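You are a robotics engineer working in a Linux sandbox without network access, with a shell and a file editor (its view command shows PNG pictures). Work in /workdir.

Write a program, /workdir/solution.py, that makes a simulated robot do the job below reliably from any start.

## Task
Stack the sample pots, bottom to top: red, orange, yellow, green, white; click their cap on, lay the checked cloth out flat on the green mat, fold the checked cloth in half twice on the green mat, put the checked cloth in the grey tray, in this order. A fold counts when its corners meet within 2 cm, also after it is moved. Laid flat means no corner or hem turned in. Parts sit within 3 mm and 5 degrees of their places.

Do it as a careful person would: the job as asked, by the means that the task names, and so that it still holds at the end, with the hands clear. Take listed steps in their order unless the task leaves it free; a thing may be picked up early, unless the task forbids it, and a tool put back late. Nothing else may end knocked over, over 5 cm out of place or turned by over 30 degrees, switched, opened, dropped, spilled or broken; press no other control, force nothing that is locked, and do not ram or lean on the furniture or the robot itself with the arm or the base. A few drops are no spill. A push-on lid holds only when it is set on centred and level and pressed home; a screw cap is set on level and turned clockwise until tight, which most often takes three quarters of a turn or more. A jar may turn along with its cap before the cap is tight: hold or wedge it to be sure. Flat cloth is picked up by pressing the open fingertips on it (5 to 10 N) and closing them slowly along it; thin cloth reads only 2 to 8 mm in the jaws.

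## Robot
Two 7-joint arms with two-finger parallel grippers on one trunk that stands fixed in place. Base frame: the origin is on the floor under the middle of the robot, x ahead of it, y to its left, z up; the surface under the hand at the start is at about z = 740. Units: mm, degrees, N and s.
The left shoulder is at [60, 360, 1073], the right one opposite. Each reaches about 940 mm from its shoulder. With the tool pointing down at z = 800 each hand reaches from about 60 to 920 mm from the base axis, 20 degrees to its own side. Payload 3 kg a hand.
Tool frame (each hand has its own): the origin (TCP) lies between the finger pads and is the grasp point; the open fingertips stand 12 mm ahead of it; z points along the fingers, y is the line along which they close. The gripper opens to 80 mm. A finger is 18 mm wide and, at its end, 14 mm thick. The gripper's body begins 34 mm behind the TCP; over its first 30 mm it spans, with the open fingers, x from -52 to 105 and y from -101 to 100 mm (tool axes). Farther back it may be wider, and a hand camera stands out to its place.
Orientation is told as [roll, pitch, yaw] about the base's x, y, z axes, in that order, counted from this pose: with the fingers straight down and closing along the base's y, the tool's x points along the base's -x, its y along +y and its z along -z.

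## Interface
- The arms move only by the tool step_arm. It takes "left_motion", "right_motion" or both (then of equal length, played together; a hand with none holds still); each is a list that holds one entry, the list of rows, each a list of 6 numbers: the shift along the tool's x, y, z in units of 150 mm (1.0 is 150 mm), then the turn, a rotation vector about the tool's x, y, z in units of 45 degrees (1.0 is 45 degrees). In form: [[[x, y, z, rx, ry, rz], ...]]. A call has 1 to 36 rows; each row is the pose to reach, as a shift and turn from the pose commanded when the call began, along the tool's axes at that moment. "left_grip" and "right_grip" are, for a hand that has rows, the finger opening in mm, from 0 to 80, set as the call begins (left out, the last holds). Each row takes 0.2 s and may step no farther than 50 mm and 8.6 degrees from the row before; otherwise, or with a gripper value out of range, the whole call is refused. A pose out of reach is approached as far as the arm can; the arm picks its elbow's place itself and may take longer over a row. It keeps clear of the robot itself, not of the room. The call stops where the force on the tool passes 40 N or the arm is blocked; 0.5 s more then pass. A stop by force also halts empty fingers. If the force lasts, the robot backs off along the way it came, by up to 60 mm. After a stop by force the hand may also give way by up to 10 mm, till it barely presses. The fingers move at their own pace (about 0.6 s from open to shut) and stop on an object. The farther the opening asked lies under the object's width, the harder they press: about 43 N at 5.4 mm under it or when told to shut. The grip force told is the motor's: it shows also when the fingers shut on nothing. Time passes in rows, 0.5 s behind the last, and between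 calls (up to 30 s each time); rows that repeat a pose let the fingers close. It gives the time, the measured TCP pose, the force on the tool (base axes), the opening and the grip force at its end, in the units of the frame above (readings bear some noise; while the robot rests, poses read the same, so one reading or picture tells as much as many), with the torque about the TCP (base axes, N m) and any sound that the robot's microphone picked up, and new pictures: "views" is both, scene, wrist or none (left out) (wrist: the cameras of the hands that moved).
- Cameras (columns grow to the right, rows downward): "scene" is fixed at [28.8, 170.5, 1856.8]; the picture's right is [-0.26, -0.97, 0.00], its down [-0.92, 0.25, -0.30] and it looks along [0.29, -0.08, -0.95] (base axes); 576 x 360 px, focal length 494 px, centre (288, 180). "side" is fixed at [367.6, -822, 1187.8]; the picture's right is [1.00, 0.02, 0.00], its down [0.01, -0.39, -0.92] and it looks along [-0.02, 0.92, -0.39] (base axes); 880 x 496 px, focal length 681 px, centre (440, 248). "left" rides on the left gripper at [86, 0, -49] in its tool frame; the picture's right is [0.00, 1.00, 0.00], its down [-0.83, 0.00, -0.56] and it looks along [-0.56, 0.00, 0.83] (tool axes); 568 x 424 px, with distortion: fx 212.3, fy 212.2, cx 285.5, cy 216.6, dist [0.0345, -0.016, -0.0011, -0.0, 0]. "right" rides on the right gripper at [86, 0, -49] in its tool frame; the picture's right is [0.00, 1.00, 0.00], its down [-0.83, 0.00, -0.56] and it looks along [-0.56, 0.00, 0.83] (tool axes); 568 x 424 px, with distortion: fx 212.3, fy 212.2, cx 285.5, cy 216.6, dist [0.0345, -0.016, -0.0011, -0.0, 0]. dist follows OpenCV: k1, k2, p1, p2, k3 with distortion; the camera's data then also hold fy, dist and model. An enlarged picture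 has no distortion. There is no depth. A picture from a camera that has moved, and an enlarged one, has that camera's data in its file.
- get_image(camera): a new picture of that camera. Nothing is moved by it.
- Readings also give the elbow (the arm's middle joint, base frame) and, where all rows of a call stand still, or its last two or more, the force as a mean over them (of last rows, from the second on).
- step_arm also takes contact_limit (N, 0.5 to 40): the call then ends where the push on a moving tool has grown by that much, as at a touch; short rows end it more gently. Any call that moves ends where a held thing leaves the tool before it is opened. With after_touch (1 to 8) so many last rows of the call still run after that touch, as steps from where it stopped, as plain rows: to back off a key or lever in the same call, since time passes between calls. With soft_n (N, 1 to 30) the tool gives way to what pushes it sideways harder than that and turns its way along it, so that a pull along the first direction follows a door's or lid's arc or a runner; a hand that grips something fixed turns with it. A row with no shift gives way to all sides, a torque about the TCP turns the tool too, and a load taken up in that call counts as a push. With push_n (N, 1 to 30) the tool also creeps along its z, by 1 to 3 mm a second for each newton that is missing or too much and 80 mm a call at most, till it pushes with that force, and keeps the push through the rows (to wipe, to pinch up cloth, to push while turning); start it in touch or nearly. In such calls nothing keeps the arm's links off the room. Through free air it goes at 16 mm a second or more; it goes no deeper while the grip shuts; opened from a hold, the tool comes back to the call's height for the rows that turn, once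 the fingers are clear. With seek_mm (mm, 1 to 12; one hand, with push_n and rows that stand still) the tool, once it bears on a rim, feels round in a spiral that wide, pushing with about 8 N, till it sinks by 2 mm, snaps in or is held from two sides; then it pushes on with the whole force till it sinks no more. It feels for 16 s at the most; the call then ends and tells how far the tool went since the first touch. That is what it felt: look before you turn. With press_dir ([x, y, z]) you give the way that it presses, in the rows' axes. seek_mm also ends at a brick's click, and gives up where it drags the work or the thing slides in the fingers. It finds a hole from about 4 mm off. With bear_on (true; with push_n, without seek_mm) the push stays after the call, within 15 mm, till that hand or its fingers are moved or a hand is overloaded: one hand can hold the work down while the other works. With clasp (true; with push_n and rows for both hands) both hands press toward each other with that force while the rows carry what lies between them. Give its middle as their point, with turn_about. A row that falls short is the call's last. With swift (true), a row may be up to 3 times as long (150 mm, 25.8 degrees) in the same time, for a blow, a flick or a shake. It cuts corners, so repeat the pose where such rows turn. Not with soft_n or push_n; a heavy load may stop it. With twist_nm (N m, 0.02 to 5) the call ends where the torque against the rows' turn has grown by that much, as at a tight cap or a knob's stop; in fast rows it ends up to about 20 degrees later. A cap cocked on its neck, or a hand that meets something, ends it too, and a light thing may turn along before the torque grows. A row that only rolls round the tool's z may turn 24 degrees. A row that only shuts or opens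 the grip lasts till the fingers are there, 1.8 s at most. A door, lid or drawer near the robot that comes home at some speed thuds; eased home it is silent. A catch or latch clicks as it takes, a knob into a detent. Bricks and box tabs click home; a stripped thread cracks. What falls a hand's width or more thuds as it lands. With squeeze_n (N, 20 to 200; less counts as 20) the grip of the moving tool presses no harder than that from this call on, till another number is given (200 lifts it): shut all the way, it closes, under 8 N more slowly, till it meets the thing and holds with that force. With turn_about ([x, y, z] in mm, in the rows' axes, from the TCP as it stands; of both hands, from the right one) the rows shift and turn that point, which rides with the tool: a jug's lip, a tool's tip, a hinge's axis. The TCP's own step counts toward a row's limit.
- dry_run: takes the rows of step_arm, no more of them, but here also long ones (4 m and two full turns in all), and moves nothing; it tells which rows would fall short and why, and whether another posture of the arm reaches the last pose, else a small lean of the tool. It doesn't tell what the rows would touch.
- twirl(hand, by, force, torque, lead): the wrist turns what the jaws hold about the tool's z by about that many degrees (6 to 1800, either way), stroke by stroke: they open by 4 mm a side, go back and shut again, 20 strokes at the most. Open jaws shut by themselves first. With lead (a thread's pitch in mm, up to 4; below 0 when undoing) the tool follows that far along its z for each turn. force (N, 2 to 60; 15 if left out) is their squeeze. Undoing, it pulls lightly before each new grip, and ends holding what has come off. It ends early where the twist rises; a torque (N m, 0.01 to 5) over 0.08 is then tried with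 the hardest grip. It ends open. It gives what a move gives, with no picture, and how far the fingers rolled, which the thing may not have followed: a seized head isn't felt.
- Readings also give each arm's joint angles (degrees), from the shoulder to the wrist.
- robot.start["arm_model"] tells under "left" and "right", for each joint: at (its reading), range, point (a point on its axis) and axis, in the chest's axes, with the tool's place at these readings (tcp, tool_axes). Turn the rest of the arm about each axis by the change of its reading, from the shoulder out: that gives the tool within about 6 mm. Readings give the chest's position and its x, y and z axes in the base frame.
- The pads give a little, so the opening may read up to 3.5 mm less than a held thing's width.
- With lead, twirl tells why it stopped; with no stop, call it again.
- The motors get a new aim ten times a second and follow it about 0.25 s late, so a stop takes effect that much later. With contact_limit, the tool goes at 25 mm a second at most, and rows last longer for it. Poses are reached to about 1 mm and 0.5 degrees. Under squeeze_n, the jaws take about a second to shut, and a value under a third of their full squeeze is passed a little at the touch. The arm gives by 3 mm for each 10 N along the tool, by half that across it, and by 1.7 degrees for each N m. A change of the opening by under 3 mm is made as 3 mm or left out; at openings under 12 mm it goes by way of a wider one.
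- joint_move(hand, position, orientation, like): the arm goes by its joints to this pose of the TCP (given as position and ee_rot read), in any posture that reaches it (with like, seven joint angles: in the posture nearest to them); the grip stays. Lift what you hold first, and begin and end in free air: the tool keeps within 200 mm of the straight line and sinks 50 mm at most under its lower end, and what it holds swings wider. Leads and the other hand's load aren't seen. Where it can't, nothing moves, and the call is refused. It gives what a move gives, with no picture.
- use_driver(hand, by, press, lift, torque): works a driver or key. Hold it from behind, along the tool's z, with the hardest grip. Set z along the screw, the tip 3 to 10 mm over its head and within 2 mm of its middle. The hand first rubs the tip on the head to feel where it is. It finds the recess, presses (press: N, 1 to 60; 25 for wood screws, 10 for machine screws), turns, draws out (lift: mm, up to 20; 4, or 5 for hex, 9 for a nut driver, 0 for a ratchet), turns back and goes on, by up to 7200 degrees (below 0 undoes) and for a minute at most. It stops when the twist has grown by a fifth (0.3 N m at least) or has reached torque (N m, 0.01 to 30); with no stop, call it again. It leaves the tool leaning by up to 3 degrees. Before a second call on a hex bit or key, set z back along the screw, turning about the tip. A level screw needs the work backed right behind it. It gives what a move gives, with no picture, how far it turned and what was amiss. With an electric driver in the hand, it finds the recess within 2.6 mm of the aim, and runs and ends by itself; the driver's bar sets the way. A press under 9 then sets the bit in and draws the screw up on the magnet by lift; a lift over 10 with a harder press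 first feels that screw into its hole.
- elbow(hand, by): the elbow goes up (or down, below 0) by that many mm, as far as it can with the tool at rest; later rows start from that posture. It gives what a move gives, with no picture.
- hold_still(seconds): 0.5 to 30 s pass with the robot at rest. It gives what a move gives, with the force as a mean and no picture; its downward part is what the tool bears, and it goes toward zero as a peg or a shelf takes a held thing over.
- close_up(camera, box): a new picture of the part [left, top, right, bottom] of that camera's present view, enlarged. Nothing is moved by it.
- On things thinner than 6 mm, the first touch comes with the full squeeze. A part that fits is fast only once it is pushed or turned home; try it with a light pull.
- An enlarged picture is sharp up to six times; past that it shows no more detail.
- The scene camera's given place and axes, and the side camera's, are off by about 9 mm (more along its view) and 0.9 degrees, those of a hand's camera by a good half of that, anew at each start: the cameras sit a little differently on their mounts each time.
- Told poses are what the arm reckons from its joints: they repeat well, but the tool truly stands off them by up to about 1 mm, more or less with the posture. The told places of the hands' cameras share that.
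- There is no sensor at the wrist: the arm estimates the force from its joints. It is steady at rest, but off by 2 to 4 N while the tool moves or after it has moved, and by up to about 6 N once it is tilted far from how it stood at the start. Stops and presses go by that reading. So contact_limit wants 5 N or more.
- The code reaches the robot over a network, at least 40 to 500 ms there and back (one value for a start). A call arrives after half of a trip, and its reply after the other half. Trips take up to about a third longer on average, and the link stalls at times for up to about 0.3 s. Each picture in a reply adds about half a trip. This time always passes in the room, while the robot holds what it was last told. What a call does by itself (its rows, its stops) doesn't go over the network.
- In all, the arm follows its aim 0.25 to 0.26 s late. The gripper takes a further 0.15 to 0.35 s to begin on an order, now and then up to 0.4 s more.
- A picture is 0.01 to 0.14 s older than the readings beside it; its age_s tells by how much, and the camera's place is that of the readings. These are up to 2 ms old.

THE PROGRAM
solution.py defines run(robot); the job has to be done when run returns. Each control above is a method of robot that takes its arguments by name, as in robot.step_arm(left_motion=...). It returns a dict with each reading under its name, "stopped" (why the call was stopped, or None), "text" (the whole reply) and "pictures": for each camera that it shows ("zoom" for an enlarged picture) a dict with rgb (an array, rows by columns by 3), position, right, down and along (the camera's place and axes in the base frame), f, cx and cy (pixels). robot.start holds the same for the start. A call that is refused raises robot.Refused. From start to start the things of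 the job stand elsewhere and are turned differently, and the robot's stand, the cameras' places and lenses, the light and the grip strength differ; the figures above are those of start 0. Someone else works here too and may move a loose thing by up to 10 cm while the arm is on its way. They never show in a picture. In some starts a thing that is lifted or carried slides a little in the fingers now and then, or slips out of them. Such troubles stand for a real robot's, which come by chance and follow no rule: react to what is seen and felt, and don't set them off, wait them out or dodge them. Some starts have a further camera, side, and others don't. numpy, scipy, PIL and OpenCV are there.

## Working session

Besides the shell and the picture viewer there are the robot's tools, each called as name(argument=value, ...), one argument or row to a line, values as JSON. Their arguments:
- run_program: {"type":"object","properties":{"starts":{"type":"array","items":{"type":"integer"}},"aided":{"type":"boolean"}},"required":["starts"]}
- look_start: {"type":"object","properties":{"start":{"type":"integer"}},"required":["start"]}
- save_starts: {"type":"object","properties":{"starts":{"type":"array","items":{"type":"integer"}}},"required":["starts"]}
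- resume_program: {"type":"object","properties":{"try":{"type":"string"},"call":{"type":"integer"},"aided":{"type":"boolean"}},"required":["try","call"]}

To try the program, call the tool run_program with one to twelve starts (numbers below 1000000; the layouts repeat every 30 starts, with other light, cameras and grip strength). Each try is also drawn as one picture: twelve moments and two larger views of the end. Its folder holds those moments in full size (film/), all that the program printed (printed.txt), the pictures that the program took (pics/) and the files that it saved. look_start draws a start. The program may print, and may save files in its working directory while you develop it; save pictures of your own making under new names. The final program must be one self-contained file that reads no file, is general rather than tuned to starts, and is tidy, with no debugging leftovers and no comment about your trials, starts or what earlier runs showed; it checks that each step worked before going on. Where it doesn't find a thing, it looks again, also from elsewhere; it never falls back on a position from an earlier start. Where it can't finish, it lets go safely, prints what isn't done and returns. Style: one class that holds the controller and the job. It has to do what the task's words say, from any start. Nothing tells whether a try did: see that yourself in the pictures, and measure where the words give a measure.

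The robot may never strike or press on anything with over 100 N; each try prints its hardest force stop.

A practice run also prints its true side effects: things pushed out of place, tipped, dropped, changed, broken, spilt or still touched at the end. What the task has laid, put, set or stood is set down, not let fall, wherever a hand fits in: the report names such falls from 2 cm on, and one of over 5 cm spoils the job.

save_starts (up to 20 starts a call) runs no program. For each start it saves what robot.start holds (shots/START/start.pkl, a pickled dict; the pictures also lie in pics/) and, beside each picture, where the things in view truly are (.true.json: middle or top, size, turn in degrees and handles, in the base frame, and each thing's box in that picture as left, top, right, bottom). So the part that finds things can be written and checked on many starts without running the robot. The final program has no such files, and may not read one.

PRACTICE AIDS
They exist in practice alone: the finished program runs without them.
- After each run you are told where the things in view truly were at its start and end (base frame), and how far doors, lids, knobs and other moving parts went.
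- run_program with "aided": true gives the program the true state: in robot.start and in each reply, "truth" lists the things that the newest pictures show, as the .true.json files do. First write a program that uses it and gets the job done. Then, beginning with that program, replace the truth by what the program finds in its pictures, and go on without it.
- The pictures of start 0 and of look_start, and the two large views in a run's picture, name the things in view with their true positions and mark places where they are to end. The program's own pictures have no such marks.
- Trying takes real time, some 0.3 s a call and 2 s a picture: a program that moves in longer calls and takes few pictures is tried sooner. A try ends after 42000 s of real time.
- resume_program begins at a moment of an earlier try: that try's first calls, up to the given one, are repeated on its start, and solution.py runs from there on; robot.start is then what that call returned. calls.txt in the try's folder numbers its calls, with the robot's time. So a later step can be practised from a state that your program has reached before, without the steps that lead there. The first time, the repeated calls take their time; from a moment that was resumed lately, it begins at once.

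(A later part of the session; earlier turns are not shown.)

View /workdir/pics/m.png

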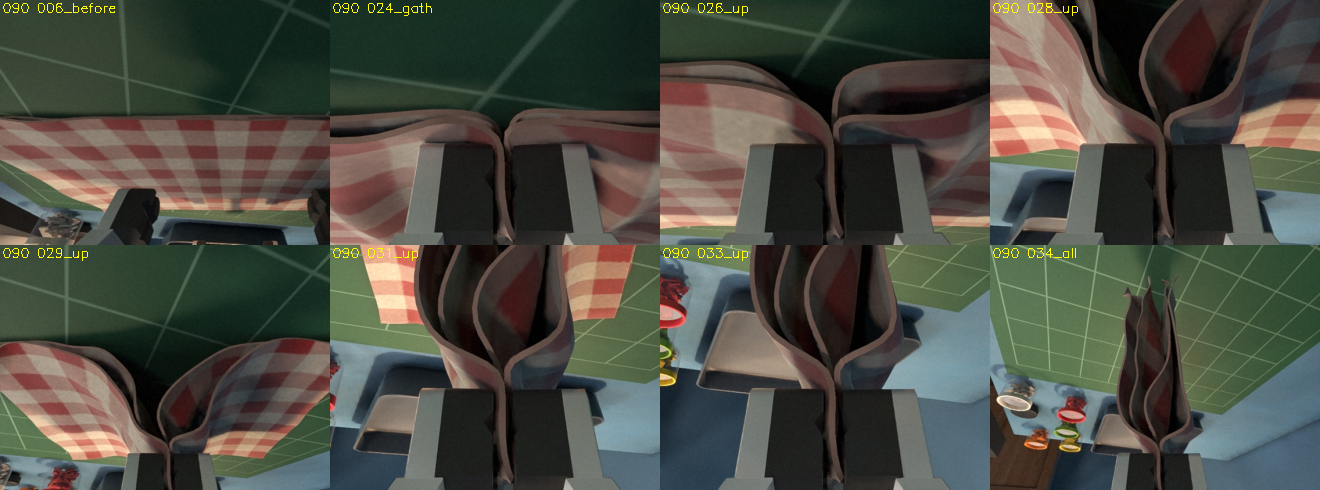

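```bash
cd /workdir && wc -l src/*.py && cat src/a_head.py src/e_core.py src/h_fold.py src/z_run.py
```

```text
  116 src/a_head.py
  175 src/b_cam.py
   62 src/c_pots.py
  159 src/d_cloth.py
  138 src/e_core.py
  147 src/f_pots.py
  316 src/g_spread.py
  177 src/h_fold.py
    4 src/z_run.py
 1294 total
"""Stacks and caps the sample pots, then spreads the checked cloth, folds it twice and puts it in the tray.

Everything is found with the hand cameras, whose mounts are first calibrated on the grid of the mat.
Lengths are in mm, angles in degrees, and places in the base frame.
"""
from contextlib import suppress
from itertools import permutations

import cv2
import numpy as np
from scipy import ndimage, optimize
from scipy.spatial import cKDTree
from scipy.spatial.transform import Rotation

HANDS = ("left", "right")
SIDE = {"left": 1, "right": -1}
X, Y, Z = np.eye(3)
SHOULDER = {hand: 60 * X + 360 * SIDE[hand] * Y for hand in HANDS}
WRIST = 207.0           # how far the wrist is behind the TCP
SWIFT = 148.0           # the length of a row in a fling
FINGER_LINE = 0.24      # the fingers hide what lies lower than this in a hand picture (tangent of the angle)

TABLE, TABLE_EDGE = 740.0, 235.0
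MAT = np.array([440.0, 570.0])
MAT_GRID = 50.0
TRAY = np.array([229.0, 259.0])
TRAY_RIM, TRAY_FLOOR = 30.0, 4.0

# The parts of the stack from the bottom up, with their looks as looks_of tells them.
PARTS = {"red": (1.0, 0.0, 0), "orange": (0.45, -0.5, 0), "yellow": (0.1, -0.75, 0), "green": (-0.15, -0.75, 0),
         "white": (0.08, -0.1, 0), "cap": (0.0, 0.0, 1)}
POT_RADIUS, POT_HEIGHT, CAP_HEIGHT, NESTING = 26.0, 40.0, 17.0, 6.0

LONG, SHORT, CHECK_PERIOD = 412.0, 352.0, 40.0
# The least and the greatest length and width that the cloth shows when it is roughly spread, and after each good fold.
SPREAD = (388, 328), (436, 376)
FOLDED = ((398, 338), (428, 368)), ((202, 342), (222, 370)), ((200, 170), (225, 195))
BITE = 30.0             # how much of a corner the jaws take
LAY_BITE, LAY_LIFT = 30.0, 0.0
WIDEST = np.hypot(LONG, SHORT) - 2 * BITE
GAP = 8.0               # how far outside an edge the outer finger comes down for a pinch
PAT = 4.5               # the height at which the fingertips flatten cloth without bearing on the mat
# How the hands take the cloth: the yaw that each prefers, counted from the straight way out of its shoulder, and its pitch.
CASTING = {"left": (69, 25), "right": (-69, 15)}
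LAYING = {"left": (69, 0), "right": (40, 0)}
# The way of a hand that casts hanging cloth out behind it: along the mat and above it, in lengths of the cloth.
CAST = ((0.59, 0.93), (0.41, 0.92), (0.22, 0.92), (0.04, 0.92), (0.22, 0.83), (1.0, 0.02))
STEPS = 90              # how often the cloth is looked at and handled before the job is given up


class Setback(Exception):
    """A step did not work, but may be tried again."""


class GiveUp(Exception):
    """The job cannot be finished."""


# Geometry

def at(point, height):
    return np.array([point[0], point[1], height], float)


def unit(vector):
    return vector / np.linalg.norm(vector)


def apart(first, second):
    """The distance between points, seen from above."""
    return np.linalg.norm((first - second)[..., :2], axis=-1)


def heading(angle):
    return np.cos(np.radians(angle)) * X + np.sin(np.radians(angle)) * Y


def bearing(vector):
    return np.degrees(np.arctan2(vector[1], vector[0]))


def nearest_turn(angle, wanted, period):
    return wanted + (angle - wanted + period / 2) % period - period / 2


def turn(rotation_vector):
    return Rotation.from_rotvec(rotation_vector, degrees=True).as_matrix()


def turn_between(first, second):
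    return Rotation.from_matrix(first.T @ second).as_rotvec(degrees=True)


def tool(yaw=0.0, pitch=0.0, roll=0.0):
    """The tool's axes; a positive pitch leans the hand so that its camera rises."""
    return Rotation.from_euler("xyz", [roll, pitch, yaw], degrees=True).as_matrix() @ np.diag([-1.0, 1.0, -1.0])


def pointed(axes, towards, angle):
    """These axes, leaned so that the fingers point a little towards a level direction."""
    return turn(np.cross(-Z, towards) * angle) @ axes


def jaws_along(hand, point, direction, hold):
    """The axes within a hand's range at which its jaws close best along a level direction, and how far they are off."""
    straight, (preferred, pitch) = bearing(point - SHOULDER[hand]), hold[hand]
    yaw = nearest_turn(bearing(direction) + 90, straight + preferred, 180)
    skew = np.clip(yaw, straight - 120, straight + 120) - yaw
    return tool(yaw + skew, max(pitch, np.interp(apart(point, SHOULDER[hand]), [265, 315], [15, 0]))), skew


def tcp_over(point, axes):
    """Where the TCP is when the lowest edges of the fingertips are at this point."""
    return point - 12 * axes[:, 2] + 9 * axes[:, 0] * np.clip(10 * axes[2, 0], -1, 1)


class Job:
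    """The controller of both arms and the job that it does."""

    def __init__(self, robot):
        self.robot = robot
        self.state = robot.start
        self.aim = {hand: self.pose(hand) for hand in HANDS}
        self.mount = {hand: np.zeros(6) for hand in HANDS}
        self.mat = self.tray = self.view = None
        self.heard = ""
        self.stack = []
        self.corners = []
        self.misses = []
        self.phases = {}
        self.flings = self.lays = self.smoothings = self.span = self.folds = 0

    # Moving

    def pose(self, hand):
        roll, pitch, yaw = self.state[hand + "_ee_rot"]
        return np.array(self.state[hand + "_position"], float), tool(yaw, pitch, roll)

    def place(self, hand):
        return self.pose(hand)[0]

    def opening(self, hand):
        return self.state[hand + "_opening"]

    def rows_through(self, ways, step):
        """Evenly spaced poses that take each hand through its waypoints, all hands in step."""
        rows = {hand: [self.aim[hand]] for hand in ways}
        for goals in zip(*ways.values()):
            legs = {hand: (*rows[hand][-1], point - rows[hand][-1][0], turn_between(rows[hand][-1][1], axes))
                    for hand, (point, axes) in zip(ways, goals)}
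            count = max(max(np.linalg.norm(shift) / step, np.linalg.norm(spin) / (24 if step == SWIFT else 8))
                        for _, _, shift, spin in legs.values())
            shares = np.linspace(0, 1, max(1, int(np.ceil(count))) + 1)[1:]
            for hand, (point, axes, shift, spin) in legs.items():
                rows[hand] += [(point + share * shift, axes @ turn(share * spin)) for share in shares]
        return {hand: poses[1:] for hand, poses in rows.items()}

    def move(self, ways, step=40.0, grip=None, rest=0, pressing=False, **options):
        """Takes hands to a (point, axes) pose or through a list of them; returns why it stopped early, or None."""
        ways = {hand: way if isinstance(way, list) else [way] for hand, way in ways.items()}
        rows = self.rows_through({hand: way + way[-1:] * rest for hand, way in ways.items()}, step)
        if grip is not None:
            options.update({hand + "_grip": float(grip) for hand in ways})
        for first in range(0, len(next(iter(rows.values()))), 36):
            for hand in ways:
                origin, frame = self.aim[hand]
                part = rows[hand][first:first + 36]
                options[hand + "_motion"] = [[[*map(float, (point - origin) @ frame / 150),
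                                               *map(float, turn_between(frame, axes) / 45)] for point, axes in part]]
                self.aim[hand] = part[-1]
            self.state = self.robot.step_arm(swift=step == SWIFT, **options)
            self.heard += self.state["text"].partition("heard")[2]
            for hand in ways:
                (point, axes), (aimed_point, aimed_axes) = self.pose(hand), self.aim[hand]
                astray = np.linalg.norm(point - aimed_point) > 2 or np.linalg.norm(turn_between(axes, aimed_axes)) > 1
                if self.state["stopped"] or (astray and not pressing):
                    self.aim[hand] = point, axes
            if self.state["stopped"] or "out of reach" in self.state["text"]:
                break
        return self.state["stopped"]

    def travel(self, ways, **options):
        """A move that nothing should stop."""
        stopped = self.move(ways, **options)
        if stopped:
            raise Setback(stopped)

    def shifted(self, hand, shift):
        return self.aim[hand][0] + shift, self.aim[hand][1]

    def raised(self, hand, height):
        """The pose to which a hand rises; close to its shoulder it has to lean out to do so."""
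        point, axes = self.shifted(hand, Z * max(0.0, height - self.aim[hand][0][2]))
        cramped = np.clip(325 - apart(point - WRIST * axes[:, 2], SHOULDER[hand]), 0, 80)
        return point, pointed(axes, unit(at(SHOULDER[hand] - point, 0)), np.degrees(cramped / WRIST))

    def set_grip(self, hands, opening, **options):
        return self.move({hand: self.aim[hand] for hand in hands}, grip=opening, **options)

    def untwist(self, hand):
        """Brings the elbow back up if the arm has swung it aside to reach a place near its shoulder."""
        if abs(self.state[hand + "_joint angles"][2]) > 45:
            like = [bearing(self.place(hand) - SHOULDER[hand]), 0, 0, 120, 0, 60, 0]
            try:
                self.state = self.robot.joint_move(hand=hand, position=self.state[hand + "_position"],
                                                   orientation=self.state[hand + "_ee_rot"], like=[*map(float, like)])
            except self.robot.Refused:
                return
            self.aim[hand] = self.pose(hand)

    # Looking

    def picture(self, hand, box=None):
        reply = self.robot.close_up(camera=hand, box=box) if box else self.robot.get_image(camera=hand)
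        return remounted(next(iter(reply["pictures"].values())), self.mount[hand])

    def get_bearings(self):
        """Finds the mat and calibrates both hand cameras on its grid."""
        aside = at((500, -330), 1080), tool()
        for y in (300, 450, 150):
            self.travel({"left": (at((580, y), 1130), tool(0, 24)), "right": aside}, grip=80)
            overview = self.picture("left")
            self.mat = find_mat(overview)
            if self.mat is not None:
                break
        else:
            raise GiveUp("the green mat was not found")
        stations = {"left": [(120, 0, 260, tool(0, 30)), (80, 60, 160, tool(70)), (80, 0, 160, tool()),
                             (80, -30, 160, tool(-90))],
                    "right": [(-20, -220, 240, tool(40, 25)), (-50, -200, 160, tool(120)),
                              (-20, -200, 160, tool(-30))]}
        for shift in (0 * X, 30 * X + 20 * Z):
            views = []
            for hand, poses in stations.items():
                for *offset, axes in poses:
                    self.travel({hand: (self.mat + offset + shift, axes)})
                    views.append((hand, self.picture(hand)))
                self.park(hand)
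            mounts, misfit = fit_mounts(views, self.mat)
            if misfit < 0.8:
                self.mount = mounts
                refined = find_mat(remounted(overview, mounts["left"]))
                self.mat = self.mat if refined is None else refined
                return
        raise GiveUp("the hand cameras could not be calibrated")

    def berth(self, hand):
        return self.mat + ([0, 250, 310] if hand == "left" else [-20, -480, 310]), tool()

    def park(self, *hands):
        for hand in hands:
            self.travel({hand: [self.raised(hand, 880), self.berth(hand)]})
            self.untwist(hand)

    # Folding and putting away

    def take_crease(self, poses, width):
        """Pinches up the cloth under these poses, with both fingers on it."""
        for width in np.minimum(width + np.array([0, 8, 16]), 78):
            self.hover(poses, grip=width, squeeze_n=200)
            self.gather({hand: (*pose, 0 * X) for hand, pose in poses.items()}, width, lift=0.12 * width)
            poses = {hand: pose for hand, pose in poses.items() if not self.holds_cloth(hand)}
            if not poses:
                return
        raise Setback("the cloth could not be pinched up")

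    def hang_and_trail(self, poses, hang, angle, goal):
        """Lifts the crease that was taken at these poses until both halves hang together, and lays them at the goal.

        The halves hang down this far, and the crease faces along the angle. They are drawn up over the table's near
        edge, so that no corner is set down on its tip and tucked under.
        """
        middle, spin = at(np.mean([point for point, _ in poses.values()], axis=0), TABLE), turn(-angle * Z)

        def through(*stations):
            return {hand: [(at((x, goal[1]), TABLE + height) + spin @ (point - middle), pointed(spin @ axes, -X, lean))
                           for x, height, lean in stations] for hand, (point, axes) in poses.items()}

        beyond = TABLE_EDGE - 25
        self.carry({hand: (point + (hang + 30) * Z, axes) for hand, (point, axes) in poses.items()}, step=20)
        self.carry(through((400, hang + 30, 25), (beyond, hang + 20, 45), (beyond, hang - 55, 45)), step=25, rest=2)
        self.carry(through((goal[0] - hang, hang - 55, 40), (goal[0], 20, 27)), step=15)
        self.set_grip(poses, 22)
        self.move(through((goal[0] + 25, 45, 27)), step=5, grip=22)
        self.let_go(*poses)
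        self.park("right")
        self.folds, self.smoothings = self.folds + 1, 0

    def fold_first(self, cloth):
        self.phases = {signs: check_phases(self.view, *corner_frame(cloth, *signs)) for signs in ((-1, 1), (1, 1))}
        middle, angle = lie_of(cloth)
        poses = {hand: (tcp_over(middle + turn(angle * Z) @ [SIDE[hand] * (SHORT / 2 - 16), 0, 0], tool()), tool(angle))
                 for hand in HANDS}
        goal = at((495, self.lane - 20), TABLE)
        self.take_crease(poses, 55)
        self.hang_and_trail(poses, LONG / 2 - 20, angle - 90, goal + (LONG / 4 - 30) * X)
        self.slide(goal, tool(), goal, tool(-70))

    def fold_second(self, cloth):
        """Both layers come up in a pinch only at their very edges, so the hands lean over to bear on those."""
        middle, angle = lie_of(cloth)
        half, poses = sides_of(cloth)[:, 0].mean() / 2, {}
        for hand, inset, pitch in (("left", 7.5, -15), ("right", 5.5, -7)):
            axes = tool(angle - 90 * SIDE[hand], pitch)
            poses[hand] = tcp_over(middle + turn(angle * Z) @ [-4, SIDE[hand] * (half - inset), 0], axes), axes
        self.take_crease(poses, 70)
        self.hang_and_trail(poses, SHORT / 2 - 27, angle, at((490, max(self.by_tray[1], 150)), TABLE))

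    @property
    def by_tray(self):
        """Where the folded cloth lies before it goes into the tray."""
        return at((self.tray[0][0] - 170, max(self.tray[0][1] + 272, self.mat[1] - 168)), TABLE)

    def corners_meet(self, cloth, slack):
        """Whether the corners of the top layer are as good as at those of the folded cloth's outline."""
        frames = {signs: corner_frame(cloth, *signs) for signs in list(self.phases)[:3 - self.folds]}
        return all(shortfall(self.view, corner + 6 * self.folds * Z, sides, self.phases[signs]) < slack
                   for signs, (corner, sides) in frames.items())

    def put_in_tray(self, cloth):
        """Takes the cloth where both folds meet, so that no layer can slide, and trails it over the rim."""
        self.park("left")
        self.locate_tray()
        corners = corners_of(cloth)
        inward = unit(corners[-1, 1] - corners[1, -1])
        self.pinch({"right": (corners[1, -1], inward)}, LAYING, 60, roll=2.5, creep=0.6)
        middle, angle, _ = self.tray
        end = at(middle - 70 * heading(angle + 131), TABLE + TRAY_FLOOR + 20)

        def over_tray(*stations):
            return [(end + before * heading(angle + 134) + height * Z, tool(angle + 42)) for before, height in stations]

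        lift = [self.shifted("right", 15 * inward + 50 * Z), self.shifted("right", 80 * Z)]
        self.carry({"right": lift + over_tray((220, 72))}, step=15)
        self.overview()
        self.carry({"right": over_tray((100, 72), (45, 50), (0, 0))}, step=8)
        self.set_grip(["right"], 16)
        self.move({"right": over_tray((0, 10), (-26, 12), (-26, 0), (-26, 0), (-20, 120))}, step=6, grip=16)

    def cloth_in_tray(self):
        """The cloth if it lies in the tray or over its rim, else None."""
        floor = at(self.tray[0], TABLE + TRAY_FLOOR)
        for _ in self.survey(floor - self.mat, floor - self.mat + [-40, 60, 0]):
            cloth = self.see_cloth("right", floor)
            if cloth is not None and outside(cloth, *self.tray).min() < -40:
                return dyed_part(self.view, cloth)
        return None

    def take_from_tray(self, cloth):
        inner = cloth[outside(cloth, *self.tray) < outside(cloth, *self.tray).min() + 30].mean(0)
        spot = self.tray[0] + np.clip(inner - self.tray[0], -55, 55)
        point = tcp_over(at(spot, TABLE + TRAY_FLOOR), tool())
        self.hover({"right": (point, tool())}, grip=70, squeeze_n=200)
        self.gather({"right": (point, tool(), Y)}, 70)
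        self.carry({"right": self.raised("right", 1180)}, step=20)
        self.put_down()
        self.park("right")

    def check_tray(self):
        """Tells whether the cloth lies folded in the tray; if it is there but not so, it goes back on the mat."""
        self.put_down()
        self.park("left")
        cloth = self.cloth_in_tray()
        if cloth is None:
            raise Setback("the cloth was not found")
        if self.folds == 2 and self.lies_stowed(cloth):
            return True
        self.folds = 0
        self.take_from_tray(cloth)
        return False

    def lies_stowed(self, cloth):
        return (measures(cloth, (190, 160), (232, 205), 0.5) and self.corners_meet(cloth, 18)
                and outside(cloth, *self.tray).max() < 10)

    def tend_cloth(self):
        """Looks at the cloth and does the next thing that it needs; tells whether it then lies folded in the tray."""
        cloth = self.overview()
        if cloth is None or np.median(outside(cloth, *self.tray)) < 0:
            return self.check_tray()
        middle, angle = lie_of(cloth)
        lane = at((490, self.lane), TABLE)
        if not self.folds:
            if self.holds_cloth("right") or not lies_flat(cloth, 7.5 if self.smoothings < 2 else 11.5):
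                self.spread(cloth)
            elif apart(middle, lane) > 30 or outside(cloth, self.mat, 0, MAT).max() > 0:
                self.drag(cloth, lane)
            else:
                self.fold_first(cloth)
        elif not measures(cloth, *FOLDED[self.folds]) or not self.corners_meet(cloth, 17):
            self.shake_out(cloth)
        elif self.folds == 1:
            self.fold_second(cloth)
        elif not self.smoothings:
            self.smoothings = 1
            self.smooth(corners_of(cloth)[-1, 1], heading(angle + 135), 14)
        elif apart(middle, self.by_tray) > 14 or abs(angle) > 6:
            self.drag(cloth, self.by_tray)
        else:
            self.put_in_tray(cloth)
            return self.check_tray()
        return False

    def fold_cloth(self):
        for _ in range(STEPS):
            try:
                if self.tend_cloth():
                    return
            except Setback:
                self.clear_hands()
        raise GiveUp("the cloth did not come to lie as it should")

    # The whole job

    def clear_hands(self):
        self.put_down()
        for hand in HANDS[::-1]:
            self.move({hand: self.berth(hand)})
            self.untwist(hand)

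    def run(self):
        to_do = ["stacking and capping the pots", "laying out and folding the cloth, and putting it in the tray"]
        try:
            self.get_bearings()
            for step in (self.stack_pots, self.fold_cloth):
                step()
                self.clear_hands()
                del to_do[0]
        except (GiveUp, Setback, self.robot.Refused) as reason:
            print(f"Stopped, because {reason}. Not done: {'; '.join(to_do)}.")
            self.clear_hands()


def run(robot):
    Job(robot).run()
```

```bash
cd /workdir && cat src/g_spread.py src/d_cloth.py
```

```text
    # Handling the cloth

    def see_cloth(self, hand, middle):
        """The cloth round this middle, or None; the close view that it is found in is kept."""
        self.view = self.picture(hand)
        cloth = find_cloth(self.view, middle)
        if cloth is None:
            return None
        pixels = project(self.view, cloth[::20])[0]
        box = np.clip([pixels.min(0) - 12, pixels.max(0) + 12], 0, self.view["rgb"].shape[1::-1])
        self.view = self.picture(hand, [int(edge) for edge in box.ravel()])
        return find_cloth(self.view, middle)

    def overview(self):
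        """The cloth on the mat, or None."""
        for station in ([62, 0, 390], [120, -150, 390]):
            self.travel({"left": [self.raised("left", 880), (self.mat + station, tool(0, 24))]})
            self.untwist("left")
            cloth = self.see_cloth("left", self.mat)
            if cloth is not None:
                self.corners = clean_corners(self.view, cloth)
                return cloth
        return None

    def edge_shift(self, hand, edge, inward):
        """The way from where the cloth's edge is expected to where it is seen, along the line that runs inward."""
        line = at(edge, TABLE + 3) + np.arange(30, -40, -0.5)[:, None] * inward
        rgb = colours_at(self.picture(hand), line[:, None] + np.arange(-6, 7)[:, None] * np.cross(inward, Z))[0]
        bare = cloth_coloured(rgb).mean(1) < 0.5
        if bare[0] or not bare.any():
            raise Setback("the cloth's edge is not where it was")
        return at(line[bare.argmax()] - edge, 0)

    def holds_cloth(self, hand):
        return 0.6 < self.opening(hand) < 25 and self.state[hand + "_gripper_force"] > 2

    def hover(self, poses, **options):
        """Brings hands over these poses, clear of the cloth."""
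        self.travel({hand: [self.raised(hand, 850), (at(point, 850), axes)] for hand, (point, axes) in poses.items()},
                    **options)
        for hand, (point, axes) in poses.items():
            if apart(self.place(hand), point) > 6 or np.linalg.norm(turn_between(self.pose(hand)[1], axes)) > 6:
                raise Setback(f"the {hand} hand does not reach the cloth")

    def press(self, poses, depth):
        """Lowers the fingertips on to what lies under these poses, and then that much deeper."""
        self.travel({hand: (point + 14 * Z, axes) for hand, (point, axes) in poses.items()}, step=25)
        pressed = {}
        for hand, (point, axes) in poses.items():
            self.move({hand: (point - 7 * Z, axes)}, step=1.5, contact_limit=5, pressing=True)
            pressed[hand] = at(point, self.place(hand)[2] - depth * max(1, apart(point, SHOULDER[hand]) / 570)), axes
        self.move(pressed, step=1.5, pressing=True)
        return pressed

    def gather(self, poses, width, creep=0.0, lift=0.0):
        """Presses the open fingertips on the cloth and closes them slowly, easing off if they catch on the mat.

        The poses are (point, axes, inward); for each mm that the jaws close, the hands creep that far inward.
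        If the fingertips lift off before they shut, they leave no kink in the cloth.
        """
        pressed, relief = self.press({hand: pose[:2] for hand, pose in poses.items()}, 3), 0
        steps = [(opening, 0) for opening in np.arange(width - 5, max(11, 2.5 * lift), -5)]
        if lift:
            steps += [(steps[-1][0], lift), (14, lift)]
        for opening, height in (*steps, (0, lift)):
            ways = {hand: (point + (width - max(opening, 6)) * creep * poses[hand][2] + (relief + height) * Z, axes)
                    for hand, (point, axes) in pressed.items()}
            if "limit" in (self.move(ways, grip=opening, pressing=True) or ""):
                relief += 3
        for _ in range(3):
            if any(self.state[hand + "_gripper_force"] < 14 for hand in ways):
                self.set_grip(ways, 0, squeeze_n=20, pressing=True)

    def straddle(self, edges, hold, bite, roll):
        """Hovers over (point, inward) edges; returns the poses with one finger on the mat and one a bite inside."""
        poses = {}
        for hand, (edge, inward) in edges.items():
            axes, skew = jaws_along(hand, edge, inward, hold)
            across = turn(skew * Z) @ inward
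            axes = pointed(axes, across, roll)
            inner = at(edge, TABLE) + bite * unit(inward + across)
            if outside(inner - across * (bite + GAP + 14), *self.tray) < 10:
                raise Setback("there is no room for a finger beside the tray")
            poses[hand] = tcp_over(inner - across * (bite + GAP) / 2, axes), axes, across
        self.hover({hand: pose[:2] for hand, pose in poses.items()}, grip=bite + GAP, squeeze_n=200)
        return {hand: (point + self.edge_shift(hand, *edges[hand]), *rest) for hand, (point, *rest) in poses.items()}

    def pinch(self, edges, hold, bite=BITE, roll=1.5, creep=0.5, lift=0.0):
        """Pinches up the cloth at (point, inward) edges."""
        for bite in bite + np.array([0, 4, 8]):
            self.gather(self.straddle(edges, hold, bite, roll), bite + GAP, creep, lift)
            edges = {hand: edge for hand, edge in edges.items() if not self.holds_cloth(hand)}
            if not edges:
                return
        raise Setback("the cloth could not be pinched up")

    def carry(self, ways, **options):
        """A move of hands that hold the cloth."""
        self.travel(ways, grip=0, **options)
        if not all(self.holds_cloth(hand) for hand in ways):
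            raise Setback("the cloth slipped out of a hand")

    def let_go(self, *hands):
        self.set_grip(hands, 40)
        self.move({hand: self.raised(hand, 880) for hand in hands}, grip=40)

    def unroll(self, goals, flap):
        """Sets the held flaps of this length down and strokes them out to their (point, outward) goals."""
        axes = {hand: jaws_along(hand, *goal, LAYING)[0] for hand, goal in goals.items()}

        def through(*stations):
            return {hand: [(tcp_over(point + (along - flap) * outward + height * Z, axes[hand]), axes[hand])
                           for along, height in stations] for hand, (point, outward) in goals.items()}

        self.carry(through((0, 5)), step=12)
        self.set_grip(goals, 15)
        self.move(through((10, 5), (16, 9), (flap + 7, 9), (flap + 7, PAT)), step=5, grip=15, rest=2)
        self.move(through((flap + 7, 17)))
        self.let_go(*goals)

    def put_down(self):
        """Trails whatever a hand still holds down on to the mat, and lets go."""
        holding = [hand for hand in HANDS if self.holds_cloth(hand) and self.place(hand)[2] > TABLE + 25]
        if holding:
            for hand in HANDS:
                if hand not in holding:
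                    self.let_go(hand)
                    self.move({hand: self.berth(hand)})
            axes = {hand: tool() for hand in HANDS}
            ways = self.abreast(260 if len(holding) > 1 else 180, axes, [(420, 300, 0), (520, 45, 0)])
            for _ in range(3):
                if not self.move({hand: [self.raised(hand, 950), *ways[hand]] for hand in holding}, step=30):
                    break
            self.misses += map(self.place, holding)
        self.let_go(*HANDS)

    def smooth(self, point, outward, height):
        """Strokes a corner or hem outward with the shut fingertips, and pats down the crease that a pinch has left."""
        out = point - SHOULDER["left"]
        axes = tool(nearest_turn(bearing(outward), bearing(out), 90), np.interp(apart(out, 0 * X), [320, 420], [20, 0]))
        start, end = (tcp_over(point - reach * outward, axes) for reach in (60, 16))
        self.hover({"left": (start, axes)}, grip=0)
        self.travel({"left": (start + 16 * Z, axes)}, step=25)
        self.travel({"left": [(spot, axes) for spot in (start + height * Z, end + height * Z, end + PAT * Z)]}, step=6, rest=2)
        self.travel({"left": self.raised("left", 850)})

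    def slide(self, start, axes, end, end_axes):
        """Bears lightly on the cloth with the left hand's fingertips, and takes it along over the mat."""
        poses = {"left": (tcp_over(start, axes), axes)}
        self.hover(poses, grip=76)
        height = self.press(poses, 0.7)["left"][0][2]
        self.travel({"left": (at(tcp_over(end, end_axes), height), end_axes)}, step=10, pressing=True)

    def drag(self, cloth, goal):
        """Slides the cloth until it lies square, with its middle at the goal."""
        middle, angle = lie_of(cloth)
        spin, ahead = turn(-angle * Z), 0.2 * sides_of(cloth).min() * unit(goal - middle)
        self.slide(middle + ahead, spin.T @ tool(0, 8), goal + spin @ ahead, tool(0, 8))

    # Spreading the cloth

    @property
    def lane(self):
        """The y of the line along the mat that suits the reach of both arms and leaves room beside the tray."""
        return np.clip(270, max(self.mat[1] - 62, self.tray[0][1] + TRAY[1] / 2 + LONG / 2 + 52), self.mat[1] + 50)

    def best_corner(self, hand, holder=None):
        """The best of the corners last seen, if possible the one at a long hem's length from the hand that holds on."""
        def rated(corner):
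            point, inward, score = corner
            axes, skew = jaws_along(hand, point, inward, CASTING)
            wrist, reach = point - WRIST * axes[:, 2], apart(point, SHOULDER[hand])
            excesses = [0, 310 - reach, (420 - reach) / 7, apart(wrist, SHOULDER[hand]) - 770, abs(skew) / 3,
                        outside(point, self.mat + 30 * X, 0, MAT + [100, -20])]
            if holder:
                excesses.append(240 - apart(point, self.place(holder)))
            if holder == "left":
                arm = self.place("left") - SHOULDER["left"]
                excesses.append(170 + (wrist - SHOULDER["left"]) @ unit(np.cross(Z, arm)))
            return point, inward, score - max(excesses) / 60 - 0.3 * sum(apart(point, miss) < 40 for miss in self.misses)

        def worth(corner):
            point, inward, score = corner
            if not holder:
                return score + point @ heading(110) / 1000
            off_hem = abs(nearest_turn(bearing(self.place(holder) - point) - bearing(inward), 0, 360)) - 45
            return min(score, 0.55 + score / 10) - abs(apart(point, self.place(holder)) - LONG + 30) / 800 - abs(off_hem) / 150

        return max(map(rated, self.corners), key=worth)

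    def pinch_corner(self, hand, corner):
        self.misses.append(corner[0])
        self.pinch({hand: corner[:2]}, CASTING, creep=0)
        self.misses = []

    def cast(self, yaw, length):
        """Lifts the cloth, which hangs down this far from the left hand, and casts it out over the mat."""
        tip, way = self.mat + [-105, -235, 0], heading(53)
        start, *swing = [(tip + length * (along * way + height * Z) + 50 * Z, tool(yaw)) for along, height in CAST]
        self.park("right")
        self.carry({"left": [self.raised("left", 900), (at(start[0], 1295), start[1]), start]}, rest=4)
        self.carry({"left": swing}, step=SWIFT, rest=1)

    def take_second_corner(self):
        """Casts the cloth from the corner in the left hand until another lies open for the right hand."""
        length = np.hypot(LONG, SHORT)
        for yaw, enough in ((20, 0.62), (80, 0.55), (-30, 0.45), (50, 0.0)):
            self.cast(yaw, length)
            self.travel({"right": (self.mat + [20, -230, 290], tool(0, 15))})
            cloth = self.see_cloth("right", self.mat)
            if cloth is None:
                length = SHORT
                continue
            self.corners = clean_corners(self.view, cloth)
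            corner = self.best_corner("right", "left")
            if corner[2] > enough:
                return self.pinch_corner("right", corner)
            length = min(apart(cloth, self.place("left")).max() + 40, np.hypot(LONG, SHORT))
            if length < SHORT - 20:
                break
        raise Setback("no second corner came to lie open")

    def abreast(self, span, axes, stations):
        """Ways for both hands, this far apart across the mat, through (x, height, lean of the fingers) stations."""
        return {hand: [(np.array([x, self.lane + SIDE[hand] * span / 2, TABLE + height]), pointed(axes[hand], X, lean))
                       for x, height, lean in stations] for hand in HANDS}

    def stretch(self, widest, axes):
        """Lifts the cloth that both hands hold and draws it taut; returns how far apart they then are."""
        span = np.clip(apart(*map(self.place, HANDS)), 290, min(widest, 460)) - 20
        self.carry(self.abreast(span, axes, [(540, 210, 0), (420, 440, 0)]), step=35)
        self.move(self.abreast(widest, axes, [(420, 440, 0)]), step=3, contact_limit=6)
        return apart(*map(self.place, HANDS))

    def fling(self, span, axes, hang, hem):
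        """Flings the cloth away from the robot, and draws it back over the mat to near the x of the hem."""
        top = hang + 45
        start, *swing, end = [(hem + along, height, lean) for along, height, lean in (
            (100, top, 0), (190, top, 7), (280, top, 14), (370, top, 20), (280, top - 50, 15), (120, 50, 0), (45, 32, 0))]
        self.carry(self.abreast(span, axes, [start]), rest=3)
        self.carry(self.abreast(span, axes, swing), step=SWIFT, rest=1)
        self.carry(self.abreast(span, axes, [end]), step=20)

    def change_corners(self):
        """Gives the free left hand a corner, so that if possible a long hem is between the hands."""
        corner = self.best_corner("left", "right")
        if self.span > WIDEST - 10 and apart(corner[0], self.place("right")) < SHORT - 15:
            dropped = min(self.corners, key=lambda other: apart(other[0], self.misses[0]))
            self.let_go("right")
            self.pinch({"left": dropped[:2], "right": corner[:2]}, CASTING, creep=0)
        else:
            self.pinch_corner("left", corner)

    def fling_by_corners(self):
        """Flings the cloth open from two corners; the right hand keeps its hold."""
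        if self.holds_cloth("right") and self.flings < 4:
            self.change_corners()
        else:
            self.let_go("right")
            self.park("right")
            self.pinch_corner("left", self.best_corner("left"))
            self.take_second_corner()
            self.flings = 0
        axes = {"left": tool(90, 15), "right": pointed(tool(), Y, 15)}
        self.span = self.stretch(WIDEST, axes)
        hang = np.interp(self.span, [SHORT - 10, SHORT + 10, LONG + 10, LONG + 50], [LONG, SHORT, SHORT, 290])
        self.fling(self.span - 25, axes, hang, 290)
        self.misses = [self.place("left")]
        self.let_go("left")
        self.flings += 2 if LONG - 8 < self.span < WIDEST - 3 else 1

    def lay_by_hem(self, corners, hem=305):
        """Takes the far corners, flings the cloth out so that it turns over, and lays them down on the near side."""
        self.pinch(corners, LAYING, LAY_BITE, lift=LAY_LIFT)
        axes = {"left": tool(48, 15), "right": tool(130)}
        span = self.stretch(LONG - 2 ** 0.5 * (LAY_BITE - LAY_LIFT), axes)
        self.fling(span - 8, axes, SHORT, hem)
        reach = span / 2 + (LAY_BITE - LAY_LIFT - 3) / 2 ** 0.5
        self.unroll({hand: (at((hem, self.lane + side * reach), TABLE), unit(side * Y - X)) for hand, side in SIDE.items()},
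                    LAY_BITE - 3)
        self.park("right")
        self.smoothings = 0

    def spread(self, cloth):
        """Does the next thing that this cloth needs to come to lie flat."""
        corners, share = far_long_hem(self.corners), len(cloth) / (LONG * SHORT)
        if measures(cloth, *SPREAD) and not self.holds_cloth("right"):
            dents = [dent for dent in dents_of(cloth)[:4] if dent[0] >= 7.5]
            if self.smoothings < 2 and dents and dents[0][0] < 30:
                self.smoothings += 1
                for _, point, outward in dents:
                    self.smooth(point, outward, 9 - 2 * self.smoothings)
                return
            corners, self.lays = far_tips(cloth), 0
        elif corners is None and share > 0.72 and lies_across(cloth):
            corners = far_tips(cloth)
        if corners is None or share < 0.6 or self.lays == 4:
            self.lays = 0
            return self.fling_by_corners()
        self.lays += 1
        self.let_go("right")
        tip = corners["right"][0]
        if outside(tip, *self.tray) < 36 or apart(tip, SHOULDER["right"]) > 795:
            self.park("right")
            self.drag(cloth, lie_of(cloth)[0] + at((635, self.lane - LONG / 2 + 10), tip[2]) - tip)
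        else:
            self.lay_by_hem(corners)

    def shake_out(self, cloth):
        """Lifts badly folded cloth by its top layer alone, near a free corner, so that it falls open."""
        corner, sides = corner_frame(cloth, 1 if self.folds == 1 else -1, 1)
        self.folds = 0
        self.take_crease({"left": (tcp_over(corner + 70 * sides.sum(0), tool()), tool())}, 50)
        self.cast(20, LONG)
        self.let_go("left")

# The cloth, as the points of the table that it covers, one to the square mm

def cloth_coloured(rgb):
    red, blue = tints(rgb)
    return (red > -0.06) & (blue > -0.6)


def find_cloth(picture, mat):
    """The largest patch of cloth colour that has red checks all over, or None."""
    grid = level_grid(mat + 2 * Z, (330, 400))
    rgb, seen = colours_at(picture, grid)
    coloured = cloth_coloured(rgb) & seen
    checked = cv2.dilate((coloured & (tints(rgb)[0] > 0.6)).astype(np.uint8), disc(30))
    patches = ndimage.label(cv2.morphologyEx(checked * coloured, cv2.MORPH_OPEN, disc(2)))[0]
    sizes = np.bincount(patches.ravel(), minlength=2)[1:]
    return grid[ndimage.binary_fill_holes(patches == 1 + sizes.argmax())] if sizes.max() > 8000 else None


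def dyed_part(picture, cloth):
    """The cloth without its white checks, which can't be told from a grey ground."""
    grid = level_grid(np.round(cloth.mean(0)), (260, 260))
    red = tints(colours_at(picture, grid)[0], 1.5)[0]
    within = cKDTree(cloth).query(grid, distance_upper_bound=1)[0] < 1
    dyed = within & (red > np.percentile(red[within], [25, 65]).mean())
    return grid[cv2.morphologyEx(dyed.astype(np.uint8), cv2.MORPH_OPEN, disc(4)) > 0]


def tip_of(cloth, direction):
    """The tip of the cloth that points farthest in this direction, and the way from it into the cloth."""
    tip = cloth[np.argmax(cloth @ direction)]
    return tip, unit(cloth[np.linalg.norm(cloth - tip, axis=1) < 40].mean(0) - tip)


def clean_corners(picture, cloth):
    """The cloth's tips as (point, inward, score); a corner that lies open, with checks square to its hems, scores 1."""
    steps = np.arange(3, 59, 2.0)
    along, across = np.meshgrid(steps, steps)
    waves = [wave(2 * np.pi * way.ravel() / CHECK_PERIOD) for way in (along, across) for wave in (np.sin, np.cos)]
    checks = np.linalg.qr(np.transpose(waves - np.mean(waves, axis=1, keepdims=True)))[0]
    found = []
    for direction in range(0, 360, 15):
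        tip, inward = tip_of(cloth, heading(direction))
        quarters = np.sum(np.linalg.norm(cloth - tip, axis=1) < 50) / (np.pi / 4 * 50 ** 2)
        for angle in bearing(inward) + np.arange(-8, 9, 4):
            square = tip + along[..., None] * heading(angle - 45) + across[..., None] * heading(angle + 45)
            red = tints(colours_at(picture, square)[0])[0].ravel()
            fit = np.sum((red @ checks) ** 2) / (red.var() * len(red) + 1e-6)
            found.append((tip, heading(angle), fit - 0.5 * abs(quarters - 1.08)))
    found.sort(key=lambda corner: -corner[2])
    return [corner for index, corner in enumerate(found)
            if all(np.linalg.norm(corner[0] - other[0]) > 30 for other in found[:index])]


def hem_line(cloth, outward):
    """The straight line along the cloth's outermost stretches on this side, as a normal and its product with them."""
    along = np.cross(Z, outward)
    slots = np.round(cloth @ along / 10).astype(int)
    labels = np.unique(slots)
    labels = labels[len(labels) // 10:len(labels) - len(labels) // 10]
    places, reaches = 10.0 * labels, ndimage.maximum(cloth @ outward, slots - slots.min(), labels - slots.min())
    weights = np.ones(len(places))
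    for _ in range(6):
        slope, offset = np.polyfit(places, reaches, 1, w=weights)
        weights = 1 / (1 + np.maximum(slope * places + offset - reaches, 0))
    return (outward - slope * along)[:2], offset


def corners_of(cloth):
    """Where the sides of cloth that lies about square to the table meet, by the signs of x and y from its middle."""
    angle = nearest_turn(cv2.minAreaRect(cloth[:, :2].astype(np.float32))[2], 0, 90)
    ends = {x: hem_line(cloth, x * heading(angle)) for x in (1, -1)}
    sides = {y: hem_line(cloth, y * heading(angle + 90)) for y in (1, -1)}
    return {(x, y): at(np.linalg.lstsq(*zip(ends[x], sides[y]), rcond=None)[0], TABLE) for x in ends for y in sides}


def lie_of(cloth):
    """The middle of the cloth's outline, and its turn."""
    corners = corners_of(cloth)
    return np.mean([*corners.values()], axis=0), bearing(sum(y * corner for (_, y), corner in corners.items())) - 90


def sides_of(cloth):
    """The lengths of the far and the left side, and those of the near and the right side."""
    corners = corners_of(cloth)
    return np.array([[apart(corners[s, 1], corners[s, -1]), apart(corners[1, s], corners[-1, s])] for s in (1, -1)])


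def measures(cloth, least, most, filled=0.955):
    """Whether the cloth fills an outline that lies across the table and has sides within these limits."""
    sides = sides_of(cloth)
    return ((least < sides) & (sides < most)).all() and len(cloth) > filled * sides.mean(0).prod()


def dents_of(cloth):
    """Where a corner or hem falls short of the cloth's straight outline, as (depth, point, outward), deepest first."""
    corners = corners_of(cloth)
    rim = [(corner, unit(x * X + y * Y)) for (x, y), corner in corners.items()]
    for sign in (1, -1):
        rim += [(point, sign * X) for point in np.linspace(corners[sign, -1], corners[sign, 1], 28)[2:-2]]
        rim += [(point, sign * Y) for point in np.linspace(corners[-1, sign], corners[1, sign], 24)[2:-2]]
    depths = cKDTree(cloth[:, :2]).query([point[:2] for point, _ in rim])[0]
    dents = []
    for index in np.argsort(-depths):
        if all(apart(rim[index][0], point) > 45 for _, point, _ in dents):
            dents.append((depths[index], *rim[index]))
    return dents


def lies_flat(cloth, slack):
    return measures(cloth, *FOLDED[0]) and len(cloth) > 0.975 * LONG * SHORT and dents_of(cloth)[0][0] < slack


def corner_frame(cloth, x, y):
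    """The corner with these signs, and the ways from it along its two sides."""
    corners = corners_of(cloth)
    return corners[x, y], np.array([unit(corners[-x, y] - corners[x, y]), unit(corners[x, -y] - corners[x, y])])


def check_phases(picture, corner, sides, start=25, periods=2):
    """Where the red stripes lie along the two sides that run from a corner, as the angles of complex numbers."""
    steps = start + np.arange(periods * CHECK_PERIOD)
    red = tints(colours_at(picture, corner + steps[:, None, None] * sides[0] + steps[:, None] * sides[1])[0])[0]
    return np.array([red.mean(1), red.mean(0)]) @ np.exp(2j * np.pi * steps / CHECK_PERIOD)


def check_shift(phases, reference, about=0):
    """How far the checks are shifted along both sides, taking the shift that is nearest to what is expected."""
    return nearest_turn(np.angle(phases / reference) * CHECK_PERIOD / (2 * np.pi), about, CHECK_PERIOD)


def shortfall(picture, corner, sides, reference):
    """How far the top layer's corner lies from this one, told by the phases that its checks had on the flat cloth."""
    rough = check_shift(check_phases(picture, corner, sides), reference, 12)
    return np.linalg.norm(rough + check_shift(check_phases(picture, corner + rough @ sides, sides, 8, 1), reference))


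def lies_across(cloth):
    """Whether the cloth reaches as far across the table, and as far along it, as if its long hems ran across."""
    depth, width = np.ptp(cloth @ turn(lie_of(cloth)[1] * Z), axis=0)[:2]
    return SHORT - 40 < depth < SHORT + 28 < width < LONG + 40


def far_tips(cloth):
    """The (point, inward) far corners of cloth that lies about square to the table, for both hands."""
    ways = {hand: heading(lie_of(cloth)[1] + 45 * SIDE[hand]) for hand in HANDS}
    return {hand: (cloth[cloth @ way > (cloth @ way).max() - 5].mean(0), -way) for hand, way in ways.items()}


def far_long_hem(corners):
    """The (point, inward) corners of a long hem that lies open on the cloth's far side, for both hands, or None."""
    for left, right in permutations([corner for corner in corners if corner[2] > 0.45], 2):
        hem = left[0] - right[0]
        square = bearing(hem) + 90
        skews = nearest_turn(np.array([bearing(left[1]) - 45, bearing(right[1]) + 45]) - square, 0, 360)
        if SHORT + 20 < np.linalg.norm(hem) < LONG + 15 and abs(square - 180) < 25 and np.abs(skews).max() < 32:
            return {"left": left[:2], "right": right[:2]}
    return None
```

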